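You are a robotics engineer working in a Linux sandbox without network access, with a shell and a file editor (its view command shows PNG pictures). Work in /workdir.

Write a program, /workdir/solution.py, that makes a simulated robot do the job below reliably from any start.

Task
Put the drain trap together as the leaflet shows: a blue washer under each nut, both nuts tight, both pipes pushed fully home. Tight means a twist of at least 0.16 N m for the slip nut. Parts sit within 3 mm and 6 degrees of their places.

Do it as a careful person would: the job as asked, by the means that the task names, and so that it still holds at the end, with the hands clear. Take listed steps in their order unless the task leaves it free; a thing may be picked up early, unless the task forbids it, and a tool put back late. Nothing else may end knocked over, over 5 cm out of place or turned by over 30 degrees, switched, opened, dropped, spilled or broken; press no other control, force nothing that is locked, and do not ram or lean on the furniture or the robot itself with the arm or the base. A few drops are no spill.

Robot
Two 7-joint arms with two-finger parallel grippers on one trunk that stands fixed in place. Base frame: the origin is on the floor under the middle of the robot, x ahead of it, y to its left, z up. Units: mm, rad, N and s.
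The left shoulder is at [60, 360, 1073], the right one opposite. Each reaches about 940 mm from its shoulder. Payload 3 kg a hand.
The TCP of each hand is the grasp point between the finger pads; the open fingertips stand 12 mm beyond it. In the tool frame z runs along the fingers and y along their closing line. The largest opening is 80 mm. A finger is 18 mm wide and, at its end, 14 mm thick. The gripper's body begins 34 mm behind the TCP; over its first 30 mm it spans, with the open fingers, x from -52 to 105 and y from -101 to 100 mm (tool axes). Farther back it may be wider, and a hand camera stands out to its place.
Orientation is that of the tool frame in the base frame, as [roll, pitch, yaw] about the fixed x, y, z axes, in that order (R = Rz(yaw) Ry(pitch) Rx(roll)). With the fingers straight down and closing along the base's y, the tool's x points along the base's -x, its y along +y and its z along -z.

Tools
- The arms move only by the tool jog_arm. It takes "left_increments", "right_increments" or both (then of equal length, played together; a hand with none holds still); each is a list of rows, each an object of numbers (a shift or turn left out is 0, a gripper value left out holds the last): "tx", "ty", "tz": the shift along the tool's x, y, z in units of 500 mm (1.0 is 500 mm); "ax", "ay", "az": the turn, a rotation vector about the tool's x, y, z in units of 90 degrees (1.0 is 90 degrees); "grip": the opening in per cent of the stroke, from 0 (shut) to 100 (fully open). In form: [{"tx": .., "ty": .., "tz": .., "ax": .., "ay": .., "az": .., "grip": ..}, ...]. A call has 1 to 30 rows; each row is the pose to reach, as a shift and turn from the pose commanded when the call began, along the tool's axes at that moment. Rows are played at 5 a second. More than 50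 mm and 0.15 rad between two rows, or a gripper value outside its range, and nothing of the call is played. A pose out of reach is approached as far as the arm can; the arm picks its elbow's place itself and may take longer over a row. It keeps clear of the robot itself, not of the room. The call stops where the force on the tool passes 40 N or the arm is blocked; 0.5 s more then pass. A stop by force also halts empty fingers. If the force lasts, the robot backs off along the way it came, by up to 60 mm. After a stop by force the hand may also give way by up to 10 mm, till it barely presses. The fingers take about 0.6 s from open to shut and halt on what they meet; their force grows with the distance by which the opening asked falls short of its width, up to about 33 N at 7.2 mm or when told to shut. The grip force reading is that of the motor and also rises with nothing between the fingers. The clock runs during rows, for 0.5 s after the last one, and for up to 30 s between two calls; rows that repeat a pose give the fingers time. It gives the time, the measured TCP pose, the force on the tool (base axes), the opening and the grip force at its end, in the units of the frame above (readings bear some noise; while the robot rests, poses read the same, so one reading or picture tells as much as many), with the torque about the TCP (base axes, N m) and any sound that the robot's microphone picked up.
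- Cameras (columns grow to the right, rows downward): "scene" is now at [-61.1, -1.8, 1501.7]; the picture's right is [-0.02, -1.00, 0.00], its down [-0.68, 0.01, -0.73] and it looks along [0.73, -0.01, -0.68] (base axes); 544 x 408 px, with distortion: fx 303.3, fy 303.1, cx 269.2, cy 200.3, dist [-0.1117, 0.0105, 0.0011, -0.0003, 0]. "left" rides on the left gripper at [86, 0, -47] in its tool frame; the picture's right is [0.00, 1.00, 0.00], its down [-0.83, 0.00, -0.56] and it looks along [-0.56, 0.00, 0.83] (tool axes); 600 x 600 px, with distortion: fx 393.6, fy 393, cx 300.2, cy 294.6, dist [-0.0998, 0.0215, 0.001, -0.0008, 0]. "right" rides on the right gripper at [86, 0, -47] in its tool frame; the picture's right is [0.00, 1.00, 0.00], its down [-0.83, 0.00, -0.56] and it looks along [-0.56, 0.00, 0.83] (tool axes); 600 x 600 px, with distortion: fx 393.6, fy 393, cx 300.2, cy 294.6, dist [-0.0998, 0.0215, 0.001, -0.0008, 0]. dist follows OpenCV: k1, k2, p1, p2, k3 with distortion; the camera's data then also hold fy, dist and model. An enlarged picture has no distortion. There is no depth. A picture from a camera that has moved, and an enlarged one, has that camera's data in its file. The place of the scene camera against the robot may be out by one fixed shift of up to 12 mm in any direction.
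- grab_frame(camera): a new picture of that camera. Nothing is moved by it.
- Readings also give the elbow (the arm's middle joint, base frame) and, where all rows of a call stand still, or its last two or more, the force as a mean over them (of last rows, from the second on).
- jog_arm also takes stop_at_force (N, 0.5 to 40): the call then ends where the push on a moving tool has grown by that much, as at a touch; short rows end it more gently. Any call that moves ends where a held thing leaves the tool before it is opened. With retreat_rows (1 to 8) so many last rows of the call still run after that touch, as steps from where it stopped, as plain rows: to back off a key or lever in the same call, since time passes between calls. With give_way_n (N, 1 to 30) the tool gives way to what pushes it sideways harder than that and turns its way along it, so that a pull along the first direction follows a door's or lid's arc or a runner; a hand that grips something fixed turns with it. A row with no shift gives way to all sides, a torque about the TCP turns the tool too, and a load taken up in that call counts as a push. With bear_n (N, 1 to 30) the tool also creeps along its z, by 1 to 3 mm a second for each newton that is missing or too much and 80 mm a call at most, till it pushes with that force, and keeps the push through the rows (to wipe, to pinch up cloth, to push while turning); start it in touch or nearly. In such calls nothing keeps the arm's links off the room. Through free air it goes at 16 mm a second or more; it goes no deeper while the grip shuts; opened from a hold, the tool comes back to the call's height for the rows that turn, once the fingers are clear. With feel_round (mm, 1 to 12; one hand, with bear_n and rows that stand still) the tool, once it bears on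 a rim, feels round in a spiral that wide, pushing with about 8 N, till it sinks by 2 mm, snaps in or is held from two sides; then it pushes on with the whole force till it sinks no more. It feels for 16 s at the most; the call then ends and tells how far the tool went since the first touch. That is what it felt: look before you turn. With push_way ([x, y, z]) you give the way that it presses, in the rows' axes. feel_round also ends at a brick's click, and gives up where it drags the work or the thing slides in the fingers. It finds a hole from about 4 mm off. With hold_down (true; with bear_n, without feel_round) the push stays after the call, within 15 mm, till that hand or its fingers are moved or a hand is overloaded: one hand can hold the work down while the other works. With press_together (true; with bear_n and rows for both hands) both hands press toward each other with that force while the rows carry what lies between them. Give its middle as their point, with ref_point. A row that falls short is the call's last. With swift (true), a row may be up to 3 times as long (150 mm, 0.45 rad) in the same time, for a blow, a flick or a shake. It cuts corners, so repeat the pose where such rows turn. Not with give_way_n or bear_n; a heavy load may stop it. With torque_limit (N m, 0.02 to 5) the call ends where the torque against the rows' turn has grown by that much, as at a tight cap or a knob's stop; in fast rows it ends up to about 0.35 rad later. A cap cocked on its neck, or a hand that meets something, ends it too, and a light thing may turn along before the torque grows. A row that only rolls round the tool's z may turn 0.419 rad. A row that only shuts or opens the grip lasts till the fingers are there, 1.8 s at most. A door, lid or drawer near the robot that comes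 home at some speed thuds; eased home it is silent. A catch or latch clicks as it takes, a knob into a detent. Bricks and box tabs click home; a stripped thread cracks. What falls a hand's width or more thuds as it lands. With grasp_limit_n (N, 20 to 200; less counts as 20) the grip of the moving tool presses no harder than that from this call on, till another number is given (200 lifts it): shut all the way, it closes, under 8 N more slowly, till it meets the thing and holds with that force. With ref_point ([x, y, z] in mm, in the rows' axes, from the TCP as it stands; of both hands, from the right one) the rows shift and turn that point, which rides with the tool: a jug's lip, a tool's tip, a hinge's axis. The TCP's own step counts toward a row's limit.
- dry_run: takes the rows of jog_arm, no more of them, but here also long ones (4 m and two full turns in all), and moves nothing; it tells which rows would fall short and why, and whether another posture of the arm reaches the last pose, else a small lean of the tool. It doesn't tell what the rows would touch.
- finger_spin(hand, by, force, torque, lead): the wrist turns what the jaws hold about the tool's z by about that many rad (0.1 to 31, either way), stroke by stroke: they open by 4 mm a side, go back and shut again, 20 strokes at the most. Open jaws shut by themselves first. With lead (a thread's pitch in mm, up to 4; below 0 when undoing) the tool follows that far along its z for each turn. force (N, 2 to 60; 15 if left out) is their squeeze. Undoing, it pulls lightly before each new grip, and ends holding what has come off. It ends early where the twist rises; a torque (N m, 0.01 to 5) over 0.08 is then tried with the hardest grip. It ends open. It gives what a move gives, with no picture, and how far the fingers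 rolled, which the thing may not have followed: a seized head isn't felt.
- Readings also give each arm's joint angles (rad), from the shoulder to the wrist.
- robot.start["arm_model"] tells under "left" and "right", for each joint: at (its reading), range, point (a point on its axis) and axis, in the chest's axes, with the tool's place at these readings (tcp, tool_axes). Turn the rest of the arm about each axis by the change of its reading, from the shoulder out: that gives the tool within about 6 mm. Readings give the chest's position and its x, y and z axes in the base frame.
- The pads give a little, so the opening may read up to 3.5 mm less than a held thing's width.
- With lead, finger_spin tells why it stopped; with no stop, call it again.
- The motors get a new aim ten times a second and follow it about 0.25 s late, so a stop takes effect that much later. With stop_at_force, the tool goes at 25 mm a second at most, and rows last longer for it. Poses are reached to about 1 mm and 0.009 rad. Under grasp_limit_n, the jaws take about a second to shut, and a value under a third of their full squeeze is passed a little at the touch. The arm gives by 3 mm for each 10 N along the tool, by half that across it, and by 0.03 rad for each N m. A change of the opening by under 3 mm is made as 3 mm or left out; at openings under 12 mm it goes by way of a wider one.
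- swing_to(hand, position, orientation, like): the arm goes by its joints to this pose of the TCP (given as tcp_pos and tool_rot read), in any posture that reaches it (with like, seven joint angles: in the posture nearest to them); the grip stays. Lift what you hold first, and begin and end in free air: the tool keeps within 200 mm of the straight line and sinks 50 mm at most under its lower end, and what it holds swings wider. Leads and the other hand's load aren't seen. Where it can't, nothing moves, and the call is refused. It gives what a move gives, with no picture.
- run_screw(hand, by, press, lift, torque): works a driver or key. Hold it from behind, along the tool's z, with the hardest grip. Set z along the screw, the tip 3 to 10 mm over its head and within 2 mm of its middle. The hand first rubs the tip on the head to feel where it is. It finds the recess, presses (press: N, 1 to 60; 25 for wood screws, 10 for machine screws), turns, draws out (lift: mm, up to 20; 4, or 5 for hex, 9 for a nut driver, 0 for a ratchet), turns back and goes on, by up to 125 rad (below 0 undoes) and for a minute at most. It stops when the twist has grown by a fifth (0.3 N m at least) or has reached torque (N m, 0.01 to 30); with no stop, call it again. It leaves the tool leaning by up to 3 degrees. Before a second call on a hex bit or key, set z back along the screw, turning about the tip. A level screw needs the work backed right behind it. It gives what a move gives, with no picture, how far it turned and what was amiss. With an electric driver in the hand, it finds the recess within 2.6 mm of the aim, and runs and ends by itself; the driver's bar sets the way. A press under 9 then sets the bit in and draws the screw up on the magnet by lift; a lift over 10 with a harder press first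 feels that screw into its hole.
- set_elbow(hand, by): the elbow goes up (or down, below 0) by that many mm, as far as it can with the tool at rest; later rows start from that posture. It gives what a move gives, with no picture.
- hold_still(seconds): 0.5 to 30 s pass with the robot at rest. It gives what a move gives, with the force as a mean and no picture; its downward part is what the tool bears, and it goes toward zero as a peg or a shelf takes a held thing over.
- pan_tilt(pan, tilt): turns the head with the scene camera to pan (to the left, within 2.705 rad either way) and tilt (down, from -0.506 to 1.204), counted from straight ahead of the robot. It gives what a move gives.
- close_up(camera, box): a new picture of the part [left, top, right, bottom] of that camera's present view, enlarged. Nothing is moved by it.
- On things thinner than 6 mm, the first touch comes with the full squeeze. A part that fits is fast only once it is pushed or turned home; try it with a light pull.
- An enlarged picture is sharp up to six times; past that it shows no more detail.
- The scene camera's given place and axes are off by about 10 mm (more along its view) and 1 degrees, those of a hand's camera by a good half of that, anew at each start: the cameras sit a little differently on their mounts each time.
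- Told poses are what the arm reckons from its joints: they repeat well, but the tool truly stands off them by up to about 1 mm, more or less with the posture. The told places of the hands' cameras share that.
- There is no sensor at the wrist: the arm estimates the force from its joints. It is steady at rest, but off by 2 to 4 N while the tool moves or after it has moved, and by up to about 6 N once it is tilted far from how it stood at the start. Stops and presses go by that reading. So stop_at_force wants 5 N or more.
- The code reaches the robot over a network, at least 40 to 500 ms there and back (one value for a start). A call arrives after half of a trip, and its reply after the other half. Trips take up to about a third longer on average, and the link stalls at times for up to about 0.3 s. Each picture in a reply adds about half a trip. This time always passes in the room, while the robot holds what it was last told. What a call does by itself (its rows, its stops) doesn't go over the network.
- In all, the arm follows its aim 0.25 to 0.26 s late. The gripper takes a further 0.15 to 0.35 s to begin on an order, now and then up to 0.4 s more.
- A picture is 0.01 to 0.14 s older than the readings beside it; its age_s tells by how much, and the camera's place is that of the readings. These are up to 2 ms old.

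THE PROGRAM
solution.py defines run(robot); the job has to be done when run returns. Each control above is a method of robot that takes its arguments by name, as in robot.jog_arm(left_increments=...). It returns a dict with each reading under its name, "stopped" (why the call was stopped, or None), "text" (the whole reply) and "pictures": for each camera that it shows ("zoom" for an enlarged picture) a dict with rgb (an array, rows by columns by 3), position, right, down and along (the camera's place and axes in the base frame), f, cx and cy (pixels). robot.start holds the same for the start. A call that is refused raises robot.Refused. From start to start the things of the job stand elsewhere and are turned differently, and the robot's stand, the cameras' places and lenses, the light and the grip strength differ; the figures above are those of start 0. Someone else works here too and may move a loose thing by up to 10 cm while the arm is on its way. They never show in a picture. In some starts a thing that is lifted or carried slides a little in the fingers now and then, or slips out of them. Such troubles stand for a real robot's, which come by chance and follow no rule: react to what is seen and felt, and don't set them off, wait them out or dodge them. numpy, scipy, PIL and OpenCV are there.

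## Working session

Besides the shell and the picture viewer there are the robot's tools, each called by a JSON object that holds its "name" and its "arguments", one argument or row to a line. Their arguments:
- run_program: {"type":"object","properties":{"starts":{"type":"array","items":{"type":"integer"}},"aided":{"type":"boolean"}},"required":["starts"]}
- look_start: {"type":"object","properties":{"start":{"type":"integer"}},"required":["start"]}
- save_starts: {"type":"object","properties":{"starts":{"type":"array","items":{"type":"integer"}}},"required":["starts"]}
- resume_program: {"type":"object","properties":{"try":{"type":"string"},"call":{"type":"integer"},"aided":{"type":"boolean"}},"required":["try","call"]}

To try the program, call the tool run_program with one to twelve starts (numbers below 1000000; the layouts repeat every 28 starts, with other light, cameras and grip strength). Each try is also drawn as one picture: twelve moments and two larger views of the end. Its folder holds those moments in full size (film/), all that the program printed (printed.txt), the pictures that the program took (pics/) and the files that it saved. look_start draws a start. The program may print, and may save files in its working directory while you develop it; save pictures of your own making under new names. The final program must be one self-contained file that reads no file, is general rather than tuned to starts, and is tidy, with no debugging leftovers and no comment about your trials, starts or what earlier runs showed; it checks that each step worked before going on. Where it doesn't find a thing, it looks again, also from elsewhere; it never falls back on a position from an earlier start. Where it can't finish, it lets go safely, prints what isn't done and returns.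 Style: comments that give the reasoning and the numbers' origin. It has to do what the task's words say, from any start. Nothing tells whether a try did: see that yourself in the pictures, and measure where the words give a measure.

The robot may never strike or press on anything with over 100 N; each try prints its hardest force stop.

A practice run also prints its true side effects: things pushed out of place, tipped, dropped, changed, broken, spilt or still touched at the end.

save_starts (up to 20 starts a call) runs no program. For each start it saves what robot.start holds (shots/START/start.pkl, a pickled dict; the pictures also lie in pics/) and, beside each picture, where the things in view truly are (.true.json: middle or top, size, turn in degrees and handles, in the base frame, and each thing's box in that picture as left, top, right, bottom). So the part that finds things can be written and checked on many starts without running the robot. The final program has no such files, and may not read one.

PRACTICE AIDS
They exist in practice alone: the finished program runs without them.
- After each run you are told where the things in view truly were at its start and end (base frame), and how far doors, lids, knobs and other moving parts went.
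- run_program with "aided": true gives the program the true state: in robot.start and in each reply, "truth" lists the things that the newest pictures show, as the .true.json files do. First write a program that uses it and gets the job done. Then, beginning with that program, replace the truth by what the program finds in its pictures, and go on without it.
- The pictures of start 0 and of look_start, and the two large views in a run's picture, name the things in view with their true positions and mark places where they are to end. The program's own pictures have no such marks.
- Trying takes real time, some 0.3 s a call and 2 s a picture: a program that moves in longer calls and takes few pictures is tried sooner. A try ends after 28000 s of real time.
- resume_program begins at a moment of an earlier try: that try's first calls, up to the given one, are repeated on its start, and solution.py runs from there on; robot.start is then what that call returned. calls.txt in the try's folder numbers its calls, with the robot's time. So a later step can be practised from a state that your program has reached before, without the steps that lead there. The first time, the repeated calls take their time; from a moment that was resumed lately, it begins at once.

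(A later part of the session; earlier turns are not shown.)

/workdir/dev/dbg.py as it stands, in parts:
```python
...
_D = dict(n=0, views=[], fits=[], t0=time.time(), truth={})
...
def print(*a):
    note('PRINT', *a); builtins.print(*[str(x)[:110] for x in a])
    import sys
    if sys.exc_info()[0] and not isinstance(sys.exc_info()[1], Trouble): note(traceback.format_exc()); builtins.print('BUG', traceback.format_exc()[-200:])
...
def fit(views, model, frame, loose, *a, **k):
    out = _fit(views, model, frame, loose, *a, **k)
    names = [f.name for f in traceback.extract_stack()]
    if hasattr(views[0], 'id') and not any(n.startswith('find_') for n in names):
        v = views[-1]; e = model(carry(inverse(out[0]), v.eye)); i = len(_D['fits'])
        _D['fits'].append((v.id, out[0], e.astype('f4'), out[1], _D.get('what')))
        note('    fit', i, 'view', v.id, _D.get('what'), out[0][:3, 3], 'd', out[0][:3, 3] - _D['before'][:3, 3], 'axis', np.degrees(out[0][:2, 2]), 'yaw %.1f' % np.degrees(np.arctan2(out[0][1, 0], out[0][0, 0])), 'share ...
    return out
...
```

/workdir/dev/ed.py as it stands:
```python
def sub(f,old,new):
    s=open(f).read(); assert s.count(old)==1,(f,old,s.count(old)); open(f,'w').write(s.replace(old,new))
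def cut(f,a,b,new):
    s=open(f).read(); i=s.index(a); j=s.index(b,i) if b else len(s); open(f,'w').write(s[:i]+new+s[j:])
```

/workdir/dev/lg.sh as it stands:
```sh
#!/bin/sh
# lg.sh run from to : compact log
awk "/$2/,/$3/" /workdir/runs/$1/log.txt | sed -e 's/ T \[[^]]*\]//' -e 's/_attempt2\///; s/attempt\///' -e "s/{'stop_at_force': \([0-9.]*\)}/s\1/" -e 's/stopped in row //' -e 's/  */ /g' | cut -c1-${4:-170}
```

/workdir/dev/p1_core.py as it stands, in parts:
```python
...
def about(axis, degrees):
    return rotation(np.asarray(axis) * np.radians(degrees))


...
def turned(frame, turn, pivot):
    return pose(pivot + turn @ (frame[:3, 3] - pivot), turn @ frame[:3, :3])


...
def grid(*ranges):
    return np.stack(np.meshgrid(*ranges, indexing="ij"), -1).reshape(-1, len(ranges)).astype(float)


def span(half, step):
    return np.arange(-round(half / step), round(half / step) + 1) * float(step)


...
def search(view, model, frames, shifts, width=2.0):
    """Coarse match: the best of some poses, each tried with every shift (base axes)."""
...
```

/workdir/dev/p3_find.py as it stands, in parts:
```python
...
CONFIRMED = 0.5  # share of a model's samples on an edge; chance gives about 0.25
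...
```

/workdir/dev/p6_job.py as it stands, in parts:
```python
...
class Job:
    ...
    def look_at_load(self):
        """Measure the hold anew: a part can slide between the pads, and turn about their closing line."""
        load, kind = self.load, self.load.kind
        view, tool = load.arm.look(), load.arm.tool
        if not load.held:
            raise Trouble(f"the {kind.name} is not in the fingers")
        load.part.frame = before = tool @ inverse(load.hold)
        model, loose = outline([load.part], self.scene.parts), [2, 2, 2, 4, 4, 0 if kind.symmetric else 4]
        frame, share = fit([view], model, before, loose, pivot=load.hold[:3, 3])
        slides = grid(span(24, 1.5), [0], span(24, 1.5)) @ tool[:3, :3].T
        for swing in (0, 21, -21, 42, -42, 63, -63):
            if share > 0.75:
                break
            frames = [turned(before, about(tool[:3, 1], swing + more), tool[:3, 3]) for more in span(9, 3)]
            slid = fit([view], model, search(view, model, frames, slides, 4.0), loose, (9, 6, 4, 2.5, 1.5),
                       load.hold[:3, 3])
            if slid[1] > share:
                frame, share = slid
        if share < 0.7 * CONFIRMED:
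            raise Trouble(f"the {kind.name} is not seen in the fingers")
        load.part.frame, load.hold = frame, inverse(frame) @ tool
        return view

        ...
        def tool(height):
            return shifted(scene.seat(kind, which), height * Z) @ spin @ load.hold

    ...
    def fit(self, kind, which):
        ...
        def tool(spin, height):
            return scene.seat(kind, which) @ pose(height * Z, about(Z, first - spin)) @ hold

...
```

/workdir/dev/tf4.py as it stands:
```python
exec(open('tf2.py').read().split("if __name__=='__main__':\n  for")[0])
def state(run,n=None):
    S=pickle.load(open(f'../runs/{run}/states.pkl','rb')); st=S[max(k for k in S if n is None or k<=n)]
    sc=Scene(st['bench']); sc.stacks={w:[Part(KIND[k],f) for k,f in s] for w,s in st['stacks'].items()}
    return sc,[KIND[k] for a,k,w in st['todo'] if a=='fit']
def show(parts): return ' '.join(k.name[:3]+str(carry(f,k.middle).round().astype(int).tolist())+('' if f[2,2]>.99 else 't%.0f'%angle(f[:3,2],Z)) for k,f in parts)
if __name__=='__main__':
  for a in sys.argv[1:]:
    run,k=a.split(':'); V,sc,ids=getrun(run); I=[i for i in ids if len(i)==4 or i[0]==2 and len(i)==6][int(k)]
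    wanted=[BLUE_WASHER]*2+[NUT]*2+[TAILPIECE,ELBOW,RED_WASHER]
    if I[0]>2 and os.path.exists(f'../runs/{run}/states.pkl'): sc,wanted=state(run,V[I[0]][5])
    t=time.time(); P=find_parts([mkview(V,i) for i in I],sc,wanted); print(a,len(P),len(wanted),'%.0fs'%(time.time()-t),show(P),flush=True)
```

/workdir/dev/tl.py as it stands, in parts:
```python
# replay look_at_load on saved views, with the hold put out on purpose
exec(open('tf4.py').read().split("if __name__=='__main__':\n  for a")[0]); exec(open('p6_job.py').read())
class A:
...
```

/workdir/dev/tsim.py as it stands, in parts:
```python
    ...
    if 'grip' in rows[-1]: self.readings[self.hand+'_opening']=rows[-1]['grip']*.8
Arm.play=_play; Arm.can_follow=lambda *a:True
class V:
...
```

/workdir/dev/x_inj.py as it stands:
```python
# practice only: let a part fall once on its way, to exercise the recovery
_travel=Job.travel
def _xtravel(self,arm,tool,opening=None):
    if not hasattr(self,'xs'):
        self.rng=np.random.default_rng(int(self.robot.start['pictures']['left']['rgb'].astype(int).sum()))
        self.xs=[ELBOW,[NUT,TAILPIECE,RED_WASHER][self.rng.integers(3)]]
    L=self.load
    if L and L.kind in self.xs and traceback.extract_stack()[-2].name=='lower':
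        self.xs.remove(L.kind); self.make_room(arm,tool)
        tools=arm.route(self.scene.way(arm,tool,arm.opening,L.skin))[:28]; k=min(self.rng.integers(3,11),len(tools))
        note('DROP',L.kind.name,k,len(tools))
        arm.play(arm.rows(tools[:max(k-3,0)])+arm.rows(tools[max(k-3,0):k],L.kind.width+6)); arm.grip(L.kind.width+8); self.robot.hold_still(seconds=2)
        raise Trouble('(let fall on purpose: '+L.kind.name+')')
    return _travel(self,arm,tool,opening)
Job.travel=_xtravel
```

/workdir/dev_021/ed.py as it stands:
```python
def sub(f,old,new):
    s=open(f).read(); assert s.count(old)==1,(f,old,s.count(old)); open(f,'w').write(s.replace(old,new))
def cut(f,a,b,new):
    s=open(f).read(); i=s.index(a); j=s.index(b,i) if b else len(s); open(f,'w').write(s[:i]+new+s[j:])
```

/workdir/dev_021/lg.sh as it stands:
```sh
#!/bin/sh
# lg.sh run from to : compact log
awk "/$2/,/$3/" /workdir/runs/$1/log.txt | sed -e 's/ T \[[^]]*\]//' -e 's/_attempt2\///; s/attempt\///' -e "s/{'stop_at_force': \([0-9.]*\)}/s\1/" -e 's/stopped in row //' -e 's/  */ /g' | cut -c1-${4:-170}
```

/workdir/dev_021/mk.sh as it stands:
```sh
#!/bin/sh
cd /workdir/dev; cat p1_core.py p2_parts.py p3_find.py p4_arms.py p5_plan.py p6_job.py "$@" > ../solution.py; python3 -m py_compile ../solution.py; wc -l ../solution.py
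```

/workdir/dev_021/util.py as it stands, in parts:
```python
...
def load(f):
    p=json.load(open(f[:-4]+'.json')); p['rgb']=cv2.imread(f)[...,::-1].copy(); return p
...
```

```bash
cd /workdir/dev && python3 - <<'E'
from ed import *
f='p6_job.py'
cut(f,'''        slides = grid(span(24, 1.5)''','''        if share < 0.7 * CONFIRMED:''','''        near, far = (span(24, 3), span(12, 1), 0), [(swing + span(9, 3), span(24, 1.5), 0.1) for swing in span(63, 21)]
        for swings, slides, handicap in [near] + far:
            frames = [turned(before, about(tool[:3, 1], degrees), tool[:3, 3]) for degrees in swings]
            slid = search(view, model, frames, grid(slides, [0], slides) @ tool[:3, :3].T, 3.0)
            slid, seen = fit([view], model, slid, loose, pivot=load.hold[:3, 3])
            if seen - handicap > share:
                frame, share = slid, seen - handicap
            if share > 0.75:
                break
''')
E
python3 - <<'E'
import re,glob,numpy as np
for f in sorted(glob.glob('/workdir/runs/02[013]_*/log.txt')):
    L=[l for l in open(f) if (m:=re.search(r' E \[[-\d.]+, ([-\d.]+)',l)) and abs(float(m[1]))>470]
    if L: print(f.split('/')[3],len(L),re.sub(r' F .*E',' E',L[0])[:130].strip())
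E
export OMP_NUM_THREADS=1
(python3 tl.py 37 023_start38 023_start30 > /tmp/a.txt 2>&1 &
python3 tl.py x 023_start35 023_start40 > /tmp/b.txt 2>&1; wait); cat /tmp/a.txt /tmp/b.txt
```

```text
021_start1 5 295 704.7 travel/make_room/park/move l  [460.0, 430.9, 1111.4] y-0.2 t0.3 E [-12.0, 516.9, 1349.9] o 80.0 0.1
021_start10 1 325 835.4 travel/make_room/park/move r  [459.3, -428.9, 1115.7] y-0.1 t0.5 E [-6.2, -540.9, 1336.9] o 79.9 0.0
021_start2 3 276 677.7 travel/make_room/park/move r  [460.6, -430.0, 1114.9] y0.1 t0.2 E [-7.9, -535.0, 1340.0] o 80.0 0.1
021_start25 2 287 661.2 travel/make_room/park/move r  [460.6, -429.6, 1114.2] y0.2 t0.4 E [-11.0, -514.0, 1352.0] o 80.0 0.0
023_start34 2 217 512.2 can_reach/make_room/park/move l  [459.1, 427.9, 1113.0] y0.2 t0.8 E [-8.3, 530.9, 1342.8] o 80.0 0.1
[739.77  84.99 849.25] 19.63996228945905 1.022824764251709
023_start38 b:0.3/0.2(3s) b:0.0/0.0(1s) b:0.6/0.2(1s) b:0.1/0.2(1s) s:0.0/0.0(1s) s:0.0/0.0(1s) s:0.1/0.1(5s) s:0.1/0.0(1s) t:0.0/0.0(0s) t:0.0/0.0(0s) o:0.0/0.0(1s) o:0.1/0.0(1s) r:0.1/0.1(4s) r:0.1/0.1(1s)
023_start30 b:0.5/0.2(1s) b:0.1/0.0(1s) b:0.1/0.1(1s) b:0.0/0.1(1s) s:0.0/0.0(1s) s:0.0/0.0(0s) s:0.0/0.0(0s) s:0.0/0.0(0s) t:0.0/0.0(2s) t:0.0/0.0(2s) o:0.0/0.0(1s) o:0.1/0.0(1s) o:0.0/0.0(3s) r:4.0/1.5(2s) r:16.6/11.2(2s)
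023_start35 b:0.1/0.0(1s) b:0.2/0.0(1s) b:0.2/0.1(1s) b:0.3/0.3(1s) s:0.0/0.0(1s) s:0.0/0.0(1s) s:0.0/0.0(2s) s:0.0/0.0(1s) t:0.0/0.0(1s) t:3.6/1.3(4s) o:0.0/0.0(1s) o:0.0/0.0(1s) r:7.2/1.8(1s) r:0.2/0.1(1s)
023_start40 b:0.1/0.0(0s) b:0.1/0.1(0s) b:0.2/0.1(0s) b:0.4/0.2(0s) s:0.0/0.0(0s) s:0.0/0.0(1s) s:0.0/0.0(0s) s:0.0/0.0(0s) t:4.2/3.0(3s) t:4.4/3.5(4s) o:0.0/0.0(1s) o:1.1/0.5(2s) r:0.2/0.1(4s) r:0.2/0.1(1s)
```

```bash
cd /workdir/dev && ./lg.sh 023_start40 "STEP.*fit tailpiece" "STEP.*elbow" 150 | grep "fit .* tailpiece\|TRUE fl" | uniq -f 4| head -20;  ./lg.sh 023_start30 "STEP.*fit red" "STEP.*align" 150 | grep "fit .* red\|TRUE fl" | head -20
```

```text
 fit 58 view 42 tailpiece [835.96 243.53 739.89] d [ 0.42 -0.16 -1.72] axis [-0.17 0.08] yaw 2.3 share 0.95
 fit 59 view 43 tailpiece [836.22 243.56 739.89] d [ 0.42 -0.04 0. ] axis [-0.32 0.1 ] yaw 2.3 share 0.99
 TRUE flanged tailpiece [836.0, 244.0, 794.0] yaw -27.0 tilt 0 [740.0, 848.0]
 TRUE flanged tailpiece [836.0, 245.0, 844.0] yaw -27.0 tilt 0 [790.0, 898.0]
 fit 60 view 44 tailpiece [835.64 243.3 789.72] d [ 0.03 -0.65 -0.07] axis [-0.13 0.18] yaw 2.3 share 0.92
 TRUE flanged tailpiece [792.0, 11.0, 1008.0] yaw -50.0 tilt 0 [954.0, 1062.0]
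 fit 62 view 45 tailpiece [791.8 9.34 953.98] d [ 0.02 -0.01 -0.03] axis [ 0.17 -0.12] yaw -20.1 share 0.95
 TRUE flanged tailpiece [794.0, 10.0, 989.0] yaw -50.0 tilt 0 [935.0, 1043.0]
 fit 65 view 46 tailpiece [793. 8.24 934.56] d [ 0. -0. -0.02] axis [ 0.26 -0.16] yaw -20.1 share 0.93
 TRUE flanged tailpiece [793.0, 10.0, 973.0] yaw -50.0 tilt 0 [919.0, 1027.0]
 fit 68 view 47 tailpiece [792.68 8.49 918.85] d [-0.02 0.05 -0.01] axis [ 0.26 -0.19] yaw -20.1 share 0.94
 TRUE flanged tailpiece [793.0, 10.0, 971.0] yaw -50.0 tilt 0 [917.0, 1025.0]
 TRUE flanged tailpiece [794.0, 10.0, 930.0] yaw -50.0 tilt 0 [876.0, 984.0]
 fit 70 view 48 tailpiece [793.12 8.86 876.11] d [ 0.03 -0.35 0.45] axis [-0.18 0.2 ] yaw -20.1 share 0.96
 fit 90 view 58 red_washer [ 879.55 -179.91 757.47] d [-0.23 -0.89 0.25] axis [0.05 0.18] yaw -6.2 share 0.95
 fit 91 view 59 red_washer [ 879.9 -180.06 757.39] d [ 0.34 -0.17 -0.08] axis [0.12 0.12] yaw -6.2 share 0.85
 TRUE flange washer [880.0, -180.0, 765.0] yaw 24.0 tilt 0 [758.0, 771.0]
 TRUE flange washer [879.0, -180.0, 814.0] yaw 24.0 tilt 0 [808.0, 821.0]
 TRUE flange washer [880.0, -180.0, 814.0] yaw 24.0 tilt 0 [808.0, 821.0]
 fit 92 view 60 red_washer [ 879.7 -179.7 807.25] d [-0.11 0.05 0.26] axis [0.37 0.08] yaw -6.2 share 0.68
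 fit 93 view 60 red_washer [ 883.55 -177.12 803.63] d [ 3.74 2.63 -3.36] axis [11.17 7.88] yaw -7.1 share 0.57
 TRUE flange washer [796.0, 111.0, 1030.0] yaw 21.0 tilt 0 [1023.0, 1037.0]
 fit 94 view 61 red_washer [ 796.32 110.61 1022.91] d [ 0.11 0.09 -0.05] axis [-0.24 0.32] yaw -10.0 share 0.72
 fit 95 view 61 red_washer [ 796.59 112.33 1019.79] d [ 0.39 1.82 -3.17] axis [10.58 7.23] yaw -10.8 share 0.52
 TRUE flange washer [793.0, 110.0, 1011.0] yaw 20.0 tilt 0 [1004.0, 1017.0]
 fit 97 view 62 red_washer [ 793.38 109.37 1003.83] d [-0.28 -0.23 0.04] axis [0.37 0.33] yaw -10.5 share 0.70
 fit 98 view 62 red_washer [ 792.89 111.21 1000.78] d [-0.77 1.61 -3.02] axis [10.85 6.86] yaw -11.2 share 0.60
 TRUE flange washer [793.0, 110.0, 995.0] yaw 20.0 tilt 0 [988.0, 1002.0]
 fit 100 view 63 red_washer [793.68 109.58 988.08] d [ 0.3 0.21 -0.05] axis [0.15 0.24] yaw -10.5 share 0.74
 fit 101 view 63 red_washer [793.6 109.54 988.09] d [ 0.22 0.17 -0.04] axis [0.15 0.27] yaw -10.5 share 0.75
 TRUE flange washer [793.0, 110.0, 993.0] yaw 20.0 tilt 0 [986.0, 1000.0]
 TRUE flange washer [794.0, 110.0, 986.0] yaw 20.0 tilt 0 [979.0, 992.0]
 TRUE flange washer [794.0, 110.0, 982.0] yaw 17.0 tilt 0 [975.0, 988.0]
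 fit 102 view 64 red_washer [794.08 109.57 974.79] d [-0.04 -0.15 -4.01] axis [0.29 0.01] yaw -10.5 share 0.97
```

```bash
cd /workdir/dev && python3 - <<'E'
from ed import *
f='p6_job.py'
cut(f,'''        near, far = (span(24, 3)''','''        if share < 0.7 * CONFIRMED:''','''        # A pose that is far off is only tried if no near one fits well, and has to fit clearly better.
        for swings, slides, handicap in ((span(27, 9), span(12, 1), 0), (span(63, 9), span(24, 1.5), 0.1)):
            for swing in swings:
                frames = [turned(before, about(tool[:3, 1], swing + more), tool[:3, 3]) for more in span(3, 3)]
                slid = search(view, model, frames, grid(slides, [0], slides) @ tool[:3, :3].T, 3.0)
                slid, seen = fit([view], model, slid, loose, pivot=load.hold[:3, 3])
                if seen - handicap > share:
                    frame, share = slid, seen - handicap
            if share > 0.7:
                break
''')
sub('dbg.py','''not any(n.startswith('find_') for n in names):''','''not any(n.startswith('find_') for n in names) and not ('look_at_load' in names and _D['fits'][-1][0] == views[-1].id and _D['fits'][-1][3] >= out[1]):''')
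E
export OMP_NUM_THREADS=1
(python3 tl.py 37 023_start38 023_start30 023_start29 > /tmp/a.txt 2>&1 &
python3 tl.py x 023_start35 023_start40 023_start39 > /tmp/b.txt 2>&1; wait); cat /tmp/a.txt /tmp/b.txt
```

```text
[739.77  84.99 849.25] 19.63996228945905 1.8201217651367188
023_start38 b:0.1/0.1(1s) b:0.0/0.0(1s) b:0.6/0.2(1s) b:0.1/0.2(1s) s:0.0/0.0(2s) s:0.0/0.0(2s) s:0.1/0.1(1s) s:0.1/0.0(1s) t:0.1/0.1(0s) t:0.1/0.1(1s) o:0.0/0.0(1s) o:0.1/0.0(1s) r:0.2/0.2(1s) r:0.1/0.1(1s)
023_start30 b:0.8/0.3(0s) b:0.1/0.0(0s) b:0.2/0.1(0s) b:0.2/0.1(0s) s:0.0/0.0(1s) s:0.0/0.0(1s) s:0.0/0.0(0s) s:0.0/0.0(0s) t:0.0/0.0(1s) t:0.0/0.0(1s) o:0.0/0.0(1s) o:0.5/0.4(1s) o:0.0/0.0(1s) r:4.4/1.6(1s) r:7.0/9.2(2s)
023_start29 b:0.2/0.1(1s) b:0.7/0.8(1s) b:0.3/0.1(1s) b:0.0/0.0(1s) s:0.0/0.0(1s) s:0.1/0.0(1s) s:0.0/0.0(1s) s:0.1/0.0(0s) t:0.7/0.4(1s) t:1.3/0.6(1s) o:0.0/0.0(1s) o:0.0/0.0(1s) o:0.0/0.0(1s) r:0.3/0.1(0s) r:1.1/0.4(1s)
023_start35 b:0.0/0.1(1s) b:0.4/0.1(1s) b:0.2/0.1(1s) b:0.3/0.3(1s) s:0.0/0.0(1s) s:0.0/0.0(1s) s:0.0/0.0(1s) s:0.0/0.0(1s) t:0.0/0.0(1s) t:3.6/1.3(1s) o:0.1/0.0(1s) o:0.0/0.0(1s) r:7.0/1.8(1s) r:0.0/0.0(1s)
023_start40 b:0.5/0.2(0s) b:0.1/0.1(0s) b:0.1/0.1(0s) b:0.0/0.0(0s) s:0.0/0.0(1s) s:0.0/0.0(1s) s:0.0/0.0(0s) s:0.0/0.0(0s) t:3.5/1.6(1s) t:0.0/0.2(1s) o:0.0/0.0(1s) o:0.1/0.0(1s) r:0.1/0.0(1s) r:0.2/0.1(1s)
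023_start39 b:0.5/0.2(0s) b:2.5/1.7(0s) b:0.4/0.1(0s) b:0.7/0.2(0s) s:0.0/0.0(1s) s:0.0/0.0(1s) s:0.0/0.0(1s) s:0.5/0.1(1s) t:0.2/0.1(0s) t:0.1/0.2(1s) o:0.0/0.0(1s) o:0.0/0.0(1s) r:0.0/0.0(2s) r:0.1/0.1(1s)
```

```bash
cd /workdir/dev && export OMP_NUM_THREADS=1; sed -i 's/^Arm.play=_play;/Arm.tuck_in=lambda s:None; Arm.play=_play;/' tsim.py; timeout 300 python3 tdrop.py e "range(0,12)"; sed -i 's/\[NUT,TAILPIECE,RED_WASHER\]/[NUT,NUT,RED_WASHER]/; s/integers(3,11)/integers(3,11 if L.kind is ELBOW else 16)/' x_inj.py; ./mk.sh dbg.py x_inj.py
```

```text
20 outl seed 0 [ -23. -199.] y15 t90: ory15t0/90 oly-50t90/90 ory115t75/25  4s
3 outl seed 1 [ -98. -170.] y298 t90: oly28t0/90 ory6t47/25  3s
4 outl seed 2 [-110. -193.] y293 t90: oly23t0/90 ory191t51/27  3s
5 outl seed 3 [-150. -205.] y288 t90: oly18t0/90 ory6t47/25  4s
20 outl seed 4 [ -60. -168.] y284 t90: ory14t0/90 oly-166t79/110 ory182t60/25  3s
3 outl seed 5 [-158. -177.] y147 t90: ory57t0/90 oly-163t97/130 ory10t69/25  4s
4 outl seed 6 [  26. -248.] y352 t90: ory82t0/90 oly31t74/130 ory-13t60/27  3s
5 outl seed 7 [ 19. -99.] y168 t90: FAIL no grasp reaches the outlet elbow 1s
20 outl seed 8 [  30. -176.] y158 t90: ory-22t10/80 oly-12t44/70 ory91t48/25  2s
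3 outl seed 9 [  41. -245.] y157 t90: ory-23t0/90 oly-118t85/110 ory201t52/25  3s
4 outl seed 10 [  50. -211.] y298 t90: ory28t0/90 oly-61t87/90 ory148t61/27  3s
5 outl seed 11 [-138. -100.] y241 t90: oly-29t0/90 ory191t51/27  4s
1930 ../solution.py
<string>:273: UserWarning: Gimbal lock detected. Setting third angle to zero since it is not possible to uniquely determine all angles.
<string>:277: UserWarning: Gimbal lock detected. Setting third angle to zero since it is not possible to uniquely determine all angles.
<string>:26: UserWarning: Gimbal lock detected. Setting third angle to zero since it is not possible to uniquely determine all angles.
<string>:280: UserWarning: Gimbal lock detected. Setting third angle to zero since it is not possible to uniquely determine all angles.
```

{"name": "run_program", "arguments": {
  "starts": [33,37,46,48,49,50,51,52,54,55,56,60],
  "aided": true
}}

```text
start 33: the program ran to its end; ended at 941 s after 368 calls; force stops 0; side effects: none; picture: runs/026_start33/film.png
truly, at the start (base frame, mm): slip washer middle [668.0, 175.0, 770.0], turned -90.0 degrees; slip washer middle [668.0, -45.0, 770.0], turned -90.0 degrees; flanged tailpiece middle [748.0, 211.0, 812.0], turned 96.0 degrees; outlet elbow middle [813.0, -135.0, 815.0], turned -90.0 degrees; flange washer middle [684.0, 74.0, 764.0], turned -147.0 degrees; slip nut middle [583.0, 166.0, 764.0], turned 111.0 degrees; slip nut middle [701.0, -142.0, 768.0], turned -81.0 degrees; trap bend middle [793.0, 65.0, 832.0], turned -90.0 degrees; trap board middle [743.0, 65.0, 789.0], turned -90.0 degrees
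truly, at the end (base frame, mm): slip washer middle [792.0, 110.0, 907.0], turned -97.0 degrees; slip washer middle [794.0, 19.0, 877.0], turned -109.0 degrees; flanged tailpiece middle [793.0, 110.0, 930.0], turned 85.0 degrees; outlet elbow middle [794.0, -21.0, 902.0], turned -89.0 degrees; flange washer middle [793.0, 111.0, 982.0], turned -141.0 degrees; slip nut middle [793.0, 20.0, 875.0], turned -20.0 degrees; slip nut middle [793.0, 110.0, 905.0], turned 167.0 degrees
(let fall on purpose: slip nut)
(let fall on purpose: outlet elbow)
the red washer is no longer where it was seen
The trap is together.

start 37: the program ran to its end; ended at 815 s after 328 calls; force stops 0; side effects: none; picture: runs/026_start37/film.png
truly, at the start (base frame, mm): slip washer middle [668.0, 75.0, 770.0], turned -90.0 degrees; slip washer middle [668.0, -145.0, 770.0], turned -90.0 degrees; flanged tailpiece middle [736.0, 87.0, 812.0], turned -176.0 degrees; outlet elbow middle [813.0, -235.0, 815.0], turned -90.0 degrees; flange washer middle [695.0, -11.0, 764.0], turned -169.0 degrees; slip nut middle [600.0, 114.0, 768.0], turned -178.0 degrees; slip nut middle [744.0, -197.0, 768.0], turned 14.0 degrees
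truly, at the end (base frame, mm): flanged tailpiece middle [793.0, 11.0, 930.0], turned 175.0 degrees; outlet elbow middle [793.0, -120.0, 902.0], turned -90.0 degrees; flange washer middle [793.0, 10.0, 982.0], turned -14.0 degrees; slip nut middle [793.0, -80.0, 875.0], turned -168.0 degrees; slip nut middle [793.0, 10.0, 905.0], turned 33.0 degrees
(let fall on purpose: outlet elbow)
(let fall on purpose: red washer)
The trap is together.

start 46: the program ran to its end; ended at 608 s after 287 calls; force stops 0; side effects: none; picture: runs/026_start46/film.png
truly, at the start (base frame, mm): slip washer middle [668.0, 175.0, 770.0], turned -90.0 degrees; slip washer middle [668.0, -45.0, 770.0], turned -90.0 degrees; flanged tailpiece middle [753.0, 178.0, 812.0], turned 91.0 degrees; outlet elbow middle [813.0, -135.0, 815.0], turned -90.0 degrees; flange washer middle [600.0, 101.0, 764.0], turned 121.0 degrees; slip nut middle [632.0, 268.0, 768.0], turned -119.0 degrees; slip nut middle [723.0, -122.0, 768.0], turned -116.0 degrees
truly, at the end (base frame, mm): slip washer middle [793.0, 20.0, 877.0], turned -125.0 degrees; slip washer middle [794.0, 110.0, 907.0], turned -84.0 degrees; flanged tailpiece middle [793.0, 110.0, 930.0], turned 87.0 degrees; outlet elbow middle [794.0, -20.0, 902.0], turned -90.0 degrees; flange washer middle [793.0, 109.0, 982.0], turned 130.0 degrees; slip nut middle [793.0, 20.0, 875.0], turned -159.0 degrees; slip nut middle [793.0, 110.0, 905.0], turned -132.0 degrees
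(let fall on purpose: outlet elbow)
(let fall on purpose: red washer)
The trap is together.

start 48: the program ran to its end; ended at 1651 s after 427 calls; force stops 0; side effects: none; picture: runs/026_start48/film.png
truly, at the start (base frame, mm): slip washer middle [668.0, 25.0, 770.0], turned -90.0 degrees; slip washer middle [668.0, -195.0, 770.0], turned -90.0 degrees; flanged tailpiece middle [722.0, 203.0, 794.0], turned -166.0 degrees; outlet elbow middle [813.0, -285.0, 815.0], turned -90.0 degrees; flange washer middle [628.0, -96.0, 764.0], turned -80.0 degrees; slip nut middle [619.0, 105.0, 768.0], turned 104.0 degrees; slip nut middle [732.0, -274.0, 768.0], turned 9.0 degrees; trap bend middle [793.0, -85.0, 832.0], turned -90.0 degrees; trap board middle [743.0, -85.0, 789.0], turned -90.0 degrees
truly, at the end (base frame, mm): slip washer middle [793.0, -129.0, 877.0], turned -67.0 degrees; flanged tailpiece middle [794.0, -40.0, 930.0], turned 173.0 degrees; outlet elbow middle [810.0, -217.0, 856.0], turned 144.0 degrees; flange washer middle [628.0, -96.0, 764.0], turned -80.0 degrees; slip nut middle [793.0, -129.0, 875.0], turned 104.0 degrees; slip nut middle [794.0, -39.0, 905.0], turned 21.0 degrees
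the blue washer does not sit right at the low mouth
from near by, the blue washer sits right after all
(let fall on purpose: outlet elbow)
the outlet elbow does not go down at the low mouth
the outlet elbow is no longer where it was seen
no outlet elbow was found
the outlet elbow is no longer where it was seen
the outlet elbow is no longer where it was seen
the outlet elbow is no longer where it was seen
Giving up: 7 attempts failed
Not done: fit the outlet elbow at the low mouth
Not done: fit the red washer at the high mouth
Not done: align the outlet elbow at the low mouth

start 49: the program ran to its end; ended at 1088 s after 376 calls; force stops 1, the hardest at 40 N; side effects: wall elbow is still touched; picture: runs/026_start49/film.png
truly, at the start (base frame, mm): slip washer middle [668.0, 125.0, 770.0], turned -90.0 degrees; slip washer middle [668.0, -95.0, 770.0], turned -90.0 degrees; flanged tailpiece middle [792.0, 303.0, 794.0], turned -34.0 degrees; outlet elbow middle [813.0, -185.0, 815.0], turned -90.0 degrees; flange washer middle [600.0, 221.0, 764.0], turned 73.0 degrees; slip nut middle [882.0, 103.0, 768.0], turned 98.0 degrees; slip nut middle [747.0, -159.0, 768.0], turned -5.0 degrees; trap bend middle [793.0, 15.0, 832.0], turned -90.0 degrees
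truly, at the end (base frame, mm): slip washer middle [793.0, -29.0, 877.0], turned -90.0 degrees; flanged tailpiece middle [794.0, 60.0, 930.0], turned -54.0 degrees; outlet elbow middle [602.0, -15.0, 877.0], turned 0.0 degrees; flange washer middle [600.0, 221.0, 764.0], turned 73.0 degrees; slip nut middle [794.0, 60.0, 905.0], turned 71.0 degrees; slip nut middle [793.0, -30.0, 875.0], turned -27.0 degrees; trap board middle [743.0, 15.0, 789.0], turned -90.0 degrees; trap bend middle [793.0, 15.0, 832.0], turned -91.0 degrees; drain trap leaflet middle [1054.0, -34.0, 873.0], turned -84.0 degrees
(let fall on purpose: slip nut)
the right hand did not get through: stopped in row 23 (right hand): the held thing left the tool; the commande
(let fall on purpose: outlet elbow)
the second hand did not close on the outlet elbow
the right hand fell short of its aim
the right hand fell short of its aim
the right hand fell short of its aim
the right hand fell short of its aim
the right hand fell short of its aim
Giving up: 7 attempts failed
The hands may not be clear: the right hand fell short of its aim
Not done: fit the outlet elbow at the low mouth
Not done: fit the red washer at the high mouth
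Not done: align the outlet elbow at the low mouth

start 50: the program ran to its end; ended at 844 s after 316 calls; force stops 0; side effects: none; picture: runs/026_start50/film.png
truly, at the start (base frame, mm): slip washer middle [668.0, 25.0, 770.0], turned -90.0 degrees; slip washer middle [668.0, -195.0, 770.0], turned -90.0 degrees; flanged tailpiece middle [768.0, 83.0, 812.0], turned 79.0 degrees; outlet elbow middle [813.0, -285.0, 815.0], turned -90.0 degrees; flange washer middle [579.0, -109.0, 754.0], turned -54.0 degrees; slip nut middle [602.0, 129.0, 768.0], turned 165.0 degrees; slip nut middle [741.0, -222.0, 768.0], turned 12.0 degrees; trap bend middle [793.0, -85.0, 832.0], turned -90.0 degrees; trap board middle [743.0, -85.0, 789.0], turned -90.0 degrees
truly, at the end (base frame, mm): flanged tailpiece middle [794.0, -39.0, 930.0], turned 66.0 degrees; outlet elbow middle [794.0, -170.0, 902.0], turned -89.0 degrees; flange washer middle [794.0, -40.0, 982.0], turned 64.0 degrees; slip nut middle [793.0, -130.0, 875.0], turned 162.0 degrees; slip nut middle [793.0, -40.0, 905.0], turned 18.0 degrees
(let fall on purpose: outlet elbow)
(let fall on purpose: red washer)
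The trap is together.

start 51: the program ran to its end; ended at 803 s after 342 calls; force stops 0; side effects: none; picture: runs/026_start51/film.png
truly, at the start (base frame, mm): slip washer middle [668.0, 125.0, 770.0], turned -90.0 degrees; slip washer middle [668.0, -95.0, 770.0], turned -90.0 degrees; flanged tailpiece middle [741.0, 250.0, 812.0], turned 87.0 degrees; outlet elbow middle [813.0, -185.0, 815.0], turned -90.0 degrees; flange washer middle [707.0, 47.0, 764.0], turned 18.0 degrees; slip nut middle [583.0, 27.0, 763.0], turned 157.0 degrees; slip nut middle [749.0, -146.0, 768.0], turned 179.0 degrees; trap bend middle [793.0, 15.0, 832.0], turned -90.0 degrees; trap board middle [743.0, 15.0, 789.0], turned -90.0 degrees
truly, at the end (base frame, mm): slip washer middle [793.0, 60.0, 907.0], turned -90.0 degrees; slip washer middle [794.0, -30.0, 877.0], turned -93.0 degrees; flanged tailpiece middle [793.0, 60.0, 930.0], turned 77.0 degrees; outlet elbow middle [794.0, -68.0, 903.0], turned 93.0 degrees; flange washer middle [793.0, 60.0, 981.0], turned 0.0 degrees; slip nut middle [793.0, -30.0, 875.0], turned 34.0 degrees; slip nut middle [793.0, 60.0, 905.0], turned -160.0 degrees
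(let fall on purpose: outlet elbow)
the outlet elbow is not seen in the fingers
(let fall on purpose: red washer)
The trap is together.

start 52: the program ran to its end; ended at 704 s after 252 calls; force stops 0; side effects: none; picture: runs/026_start52/film.png
truly, at the start (base frame, mm): slip washer middle [668.0, 225.0, 770.0], turned -90.0 degrees; slip washer middle [668.0, 5.0, 770.0], turned -90.0 degrees; flanged tailpiece middle [714.0, 415.0, 794.0], turned 99.0 degrees; outlet elbow middle [813.0, -85.0, 815.0], turned -90.0 degrees; flange washer middle [619.0, 144.0, 764.0], turned -36.0 degrees; slip nut middle [605.0, 298.0, 768.0], turned 15.0 degrees; slip nut middle [720.0, -110.0, 768.0], turned 5.0 degrees; trap bend middle [793.0, 115.0, 832.0], turned -90.0 degrees; trap board middle [743.0, 115.0, 789.0], turned -90.0 degrees
truly, at the end (base frame, mm): slip washer middle [793.0, 70.0, 877.0], turned -114.0 degrees; flanged tailpiece middle [793.0, 159.0, 930.0], turned 76.0 degrees; outlet elbow middle [961.0, -240.0, 759.0], turned 82.0 degrees; flange washer middle [619.0, 144.0, 764.0], turned -36.0 degrees; slip nut middle [793.0, 70.0, 875.0], turned -27.0 degrees; slip nut middle [793.0, 160.0, 905.0], turned 6.0 degrees
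(let fall on purpose: outlet elbow)
no grasp reaches the outlet elbow
no grasp reaches the outlet elbow
no grasp reaches the outlet elbow
no grasp reaches the outlet elbow
no grasp reaches the outlet elbow
no grasp reaches the outlet elbow
Giving up: 7 attempts failed
Not done: fit the outlet elbow at the low mouth
Not done: fit the red washer at the high mouth
Not done: align the outlet elbow at the low mouth

start 54: the program ran to its end; ended at 736 s after 326 calls; force stops 0; side effects: none; picture: runs/026_start54/film.png
truly, at the start (base frame, mm): slip washer middle [668.0, 125.0, 770.0], turned -90.0 degrees; slip washer middle [668.0, -95.0, 770.0], turned -90.0 degrees; flanged tailpiece middle [734.0, 133.0, 812.0], turned 25.0 degrees; outlet elbow middle [813.0, -185.0, 815.0], turned -90.0 degrees; flange washer middle [613.0, -28.0, 764.0], turned -10.0 degrees; slip nut middle [583.0, 91.0, 764.0], turned 153.0 degrees; slip nut middle [678.0, -195.0, 768.0], turned -90.0 degrees
truly, at the end (base frame, mm): slip washer middle [794.0, 60.0, 907.0], turned -96.0 degrees; slip washer middle [793.0, -30.0, 877.0], turned -102.0 degrees; flanged tailpiece middle [794.0, 60.0, 930.0], turned 44.0 degrees; outlet elbow middle [794.0, -70.0, 902.0], turned -89.0 degrees; flange washer middle [793.0, 60.0, 982.0], turned 5.0 degrees; slip nut middle [793.0, -30.0, 875.0], turned 26.0 degrees; slip nut middle [793.0, 60.0, 905.0], turned -49.0 degrees
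the blue washer does not sit right at the high mouth
(let fall on purpose: slip nut)
(let fall on purpose: outlet elbow)
The trap is together.

start 55: the program ran to its end; ended at 1824 s after 435 calls; force stops 0; side effects: none; picture: runs/026_start55/film.png
truly, at the start (base frame, mm): slip washer middle [668.0, 175.0, 770.0], turned -90.0 degrees; slip washer middle [668.0, -45.0, 770.0], turned -90.0 degrees; flanged tailpiece middle [737.0, 293.0, 812.0], turned 0.0 degrees; outlet elbow middle [813.0, -135.0, 815.0], turned -90.0 degrees; flange washer middle [877.0, 25.0, 764.0], turned -15.0 degrees; slip nut middle [619.0, 285.0, 768.0], turned 78.0 degrees; slip nut middle [722.0, -122.0, 768.0], turned 81.0 degrees; trap bend middle [793.0, 65.0, 832.0], turned -90.0 degrees; trap board middle [743.0, 65.0, 789.0], turned -90.0 degrees
truly, at the end (base frame, mm): slip washer middle [793.0, 21.0, 877.0], turned -107.0 degrees; flanged tailpiece middle [794.0, 111.0, 930.0], turned -10.0 degrees; outlet elbow middle [807.0, -93.0, 785.0], turned -111.0 degrees; flange washer middle [851.0, -169.0, 764.0], turned -12.0 degrees; slip nut middle [793.0, 111.0, 905.0], turned 39.0 degrees; slip nut middle [793.0, 21.0, 875.0], turned 89.0 degrees
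(let fall on purpose: slip nut)
(let fall on purpose: outlet elbow)
no outlet elbow was found
no outlet elbow was found
no outlet elbow was found
no outlet elbow was found
no outlet elbow was found
no outlet elbow was found
Giving up: 7 attempts failed
Not done: fit the outlet elbow at the low mouth
Not done: fit the red washer at the high mouth
Not done: align the outlet elbow at the low mouth

start 56: the program ran to its end; ended at 1035 s after 422 calls; force stops 0; side effects: none; picture: runs/026_start56/film.png
truly, at the start (base frame, mm): slip washer middle [668.0, 125.0, 770.0], turned -90.0 degrees; slip washer middle [668.0, -95.0, 770.0], turned -90.0 degrees; flanged tailpiece middle [844.0, 198.0, 812.0], turned -80.0 degrees; outlet elbow middle [813.0, -185.0, 815.0], turned -90.0 degrees; flange washer middle [607.0, 224.0, 764.0], turned 95.0 degrees; slip nut middle [678.0, 225.0, 768.0], turned -90.0 degrees; slip nut middle [738.0, -182.0, 768.0], turned -122.0 degrees; trap bend middle [793.0, 15.0, 832.0], turned -90.0 degrees; trap board middle [743.0, 15.0, 789.0], turned -90.0 degrees
truly, at the end (base frame, mm): slip washer middle [794.0, 60.0, 907.0], turned -99.0 degrees; slip washer middle [794.0, -29.0, 877.0], turned -87.0 degrees; flanged tailpiece middle [794.0, 60.0, 930.0], turned -90.0 degrees; outlet elbow middle [794.0, -68.0, 903.0], turned 91.0 degrees; flange washer middle [794.0, 60.0, 981.0], turned -38.0 degrees; slip nut middle [793.0, 60.0, 905.0], turned -111.0 degrees; slip nut middle [793.0, -30.0, 875.0], turned -79.0 degrees
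the right hand did not get through: stopped in row 5 (right hand): the held thing left the tool; the commanded
the left hand did not get through: stopped in row 5 (left hand): the held thing left the tool; the commanded p
(let fall on purpose: outlet elbow)
(let fall on purpose: red washer)
the red washer can't be fitted the way it is held
The trap is together.

start 60: the program ran to its end; ended at 758 s after 316 calls; force stops 0; side effects: none; picture: runs/026_start60/film.png
truly, at the start (base frame, mm): slip washer middle [668.0, 225.0, 770.0], turned -90.0 degrees; slip washer middle [668.0, 5.0, 770.0], turned -90.0 degrees; flanged tailpiece middle [779.0, 346.0, 812.0], turned 169.0 degrees; outlet elbow middle [813.0, -85.0, 815.0], turned -90.0 degrees; flange washer middle [602.0, 62.0, 764.0], turned 162.0 degrees; slip nut middle [631.0, 297.0, 768.0], turned 105.0 degrees; slip nut middle [735.0, -14.0, 768.0], turned -89.0 degrees; trap bend middle [793.0, 115.0, 832.0], turned -90.0 degrees; trap board middle [743.0, 115.0, 789.0], turned -90.0 degrees
truly, at the end (base frame, mm): slip washer middle [794.0, 161.0, 907.0], turned -103.0 degrees; slip washer middle [793.0, 70.0, 877.0], turned -99.0 degrees; flanged tailpiece middle [794.0, 161.0, 930.0], turned 150.0 degrees; outlet elbow middle [793.0, 30.0, 902.0], turned -90.0 degrees; flange washer middle [794.0, 160.0, 982.0], turned 173.0 degrees; slip nut middle [793.0, 70.0, 875.0], turned 144.0 degrees; slip nut middle [793.0, 160.0, 905.0], turned -80.0 degrees
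(let fall on purpose: slip nut)
the slip nut is no longer where it was seen
(let fall on purpose: outlet elbow)
The trap is together.
```

```bash
cd /workdir/dev; for s in 51 56 50 48; do echo == $s; ./lg.sh 026_start$s "DROP outlet" "STEP" 150 | grep "fit [0-9]\|PRINT\|lower/feel\|hand_over/feel\|pick/feel" | sed -e 's/outlet_elbow \[.*\] d/d/; s/axis.*share//; s/ F .*//' | awk '/^ fit/{if($4==v){last=$0;next} if(last)print last; v=$4; last=$0; next} {if(last)print last; last=""; print} END{print last}' | head -24 | tr '\n' ';' | sed -e 's/d \[[^]]*\]//g; s/\[[^]]*\]//g; s/take.<genexpr>.//g'; echo; done
```

```text
== 51
PRINT (let fall on purpose: outlet elbow); fit 59 view 56   1.00; fit 60 view 57   1.00; 235 548.2 fit/take/pick/feel r s7.0  y-25.8 t0.4; fit 64 view 58   0.34;PRINT the outlet elbow is not seen in the fingers; fit 66 view 63   0.98; fit 67 view 64   1.00; 261 627.5 fit/take/pick/feel l s7.0  y0.2 t2.6; fit 68 view 65   0.95; fit 69 view 66   0.95; 272 652.1 hand_over/feel r s11.0  y48.2 t93.6; fit 72 view 67   0.68; fit 75 view 68 mouth+blue_washer+slip_nut    0.69; fit 77 view 69 mouth+blue_washer+slip_nut    0.67; fit 79 view 70   0.69; 286 689.6 fit/insert/lower/feel r s11.0  y90.5 t23.7; fit 80 view 71   0.76;
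== 56
PRINT (let fall on purpose: outlet elbow); fit 64 view 68   1.00; fit 65 view 69   1.00; 270 677.8 fit/take/pick/feel r s7.0  y76.6 t0.1; fit 66 view 70   0.97; fit 68 view 71   0.95; 282 706.5 hand_over/feel l s11.0  y-28.0 t81.5; fit 69 view 72   0.98; fit 70 view 73   0.94; 304 747.8 hand_over/feel r s11.0  y221.8 t64.9; fit 73 view 74   0.76; fit 76 view 75 mouth+blue_washer+slip_nut    0.66; fit 78 view 76 mouth+blue_washer+slip_nut    0.62; fit 80 view 77   0.70; 319 786.4 fit/insert/lower/feel r s11.0  y91.0 t24.5; fit 81 view 78   0.76;
== 50
PRINT (let fall on purpose: outlet elbow); fit 57 view 56   0.68; fit 58 view 57   0.81; 224 593.8 fit/take/pick/feel r s7.0  y29.4 t1.1; fit 59 view 58   0.95; fit 60 view 59   0.93; 236 623.1 hand_over/feel l s11.0  y-3.5 t46.0; fit 61 view 60   0.68; fit 63 view 61   0.95; 248 654.1 hand_over/feel r s11.0  y90.4 t47.2; fit 64 view 62   0.94; fit 67 view 63 mouth+blue_washer+slip_nut    0.63; fit 69 view 64 mouth+blue_washer+slip_nut    0.58; fit 71 view 65   0.95; 262 693.3 fit/insert/lower/feel r s11.0  y90.9 t24.8; fit 72 view 66   1.00;
== 48
PRINT (let fall on purpose: outlet elbow); fit 61 view 60   0.69; fit 62 view 61   0.77; 232 612.5 fit/take/pick/feel r s7.0  y-82.4 t16.4; fit 63 view 62   0.79; fit 66 view 63 mouth+blue_washer+slip_nut    0.66; fit 69 view 64 mouth+blue_washer+slip_nut    0.64; fit 70 view 65   0.76; 245 643.2 fit/insert/lower/feel r s11.0  y90.3 t16.0; fit 72 view 66   0.70; 249 650.3 fit/insert/lower/feel r s11.0  y90.3 t13.4; fit 73 view 67   0.69; 253 660.8 fit/insert/lower/feel r s11.0  y90.1 t12.2; fit 76 view 68   0.70; 257 668.9 fit/insert/lower/feel r s11.0  y89.9 t7.5; fit 77 view 69   0.69; 261 679.6 fit/insert/lower/feel r s11.0  y90.2 t4.1; fit 80 view 70   0.66; 265 687.9 fit/insert/lower/feel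 r s11.0  y90.3 t0.7;PRINT the outlet elbow does not go down at the low mouth; fit 81 view 83   0.38;PRINT the outlet elbow is no longer where it was seen;PRINT no outlet elbow was found; fit 82 view 108   0.40;
```

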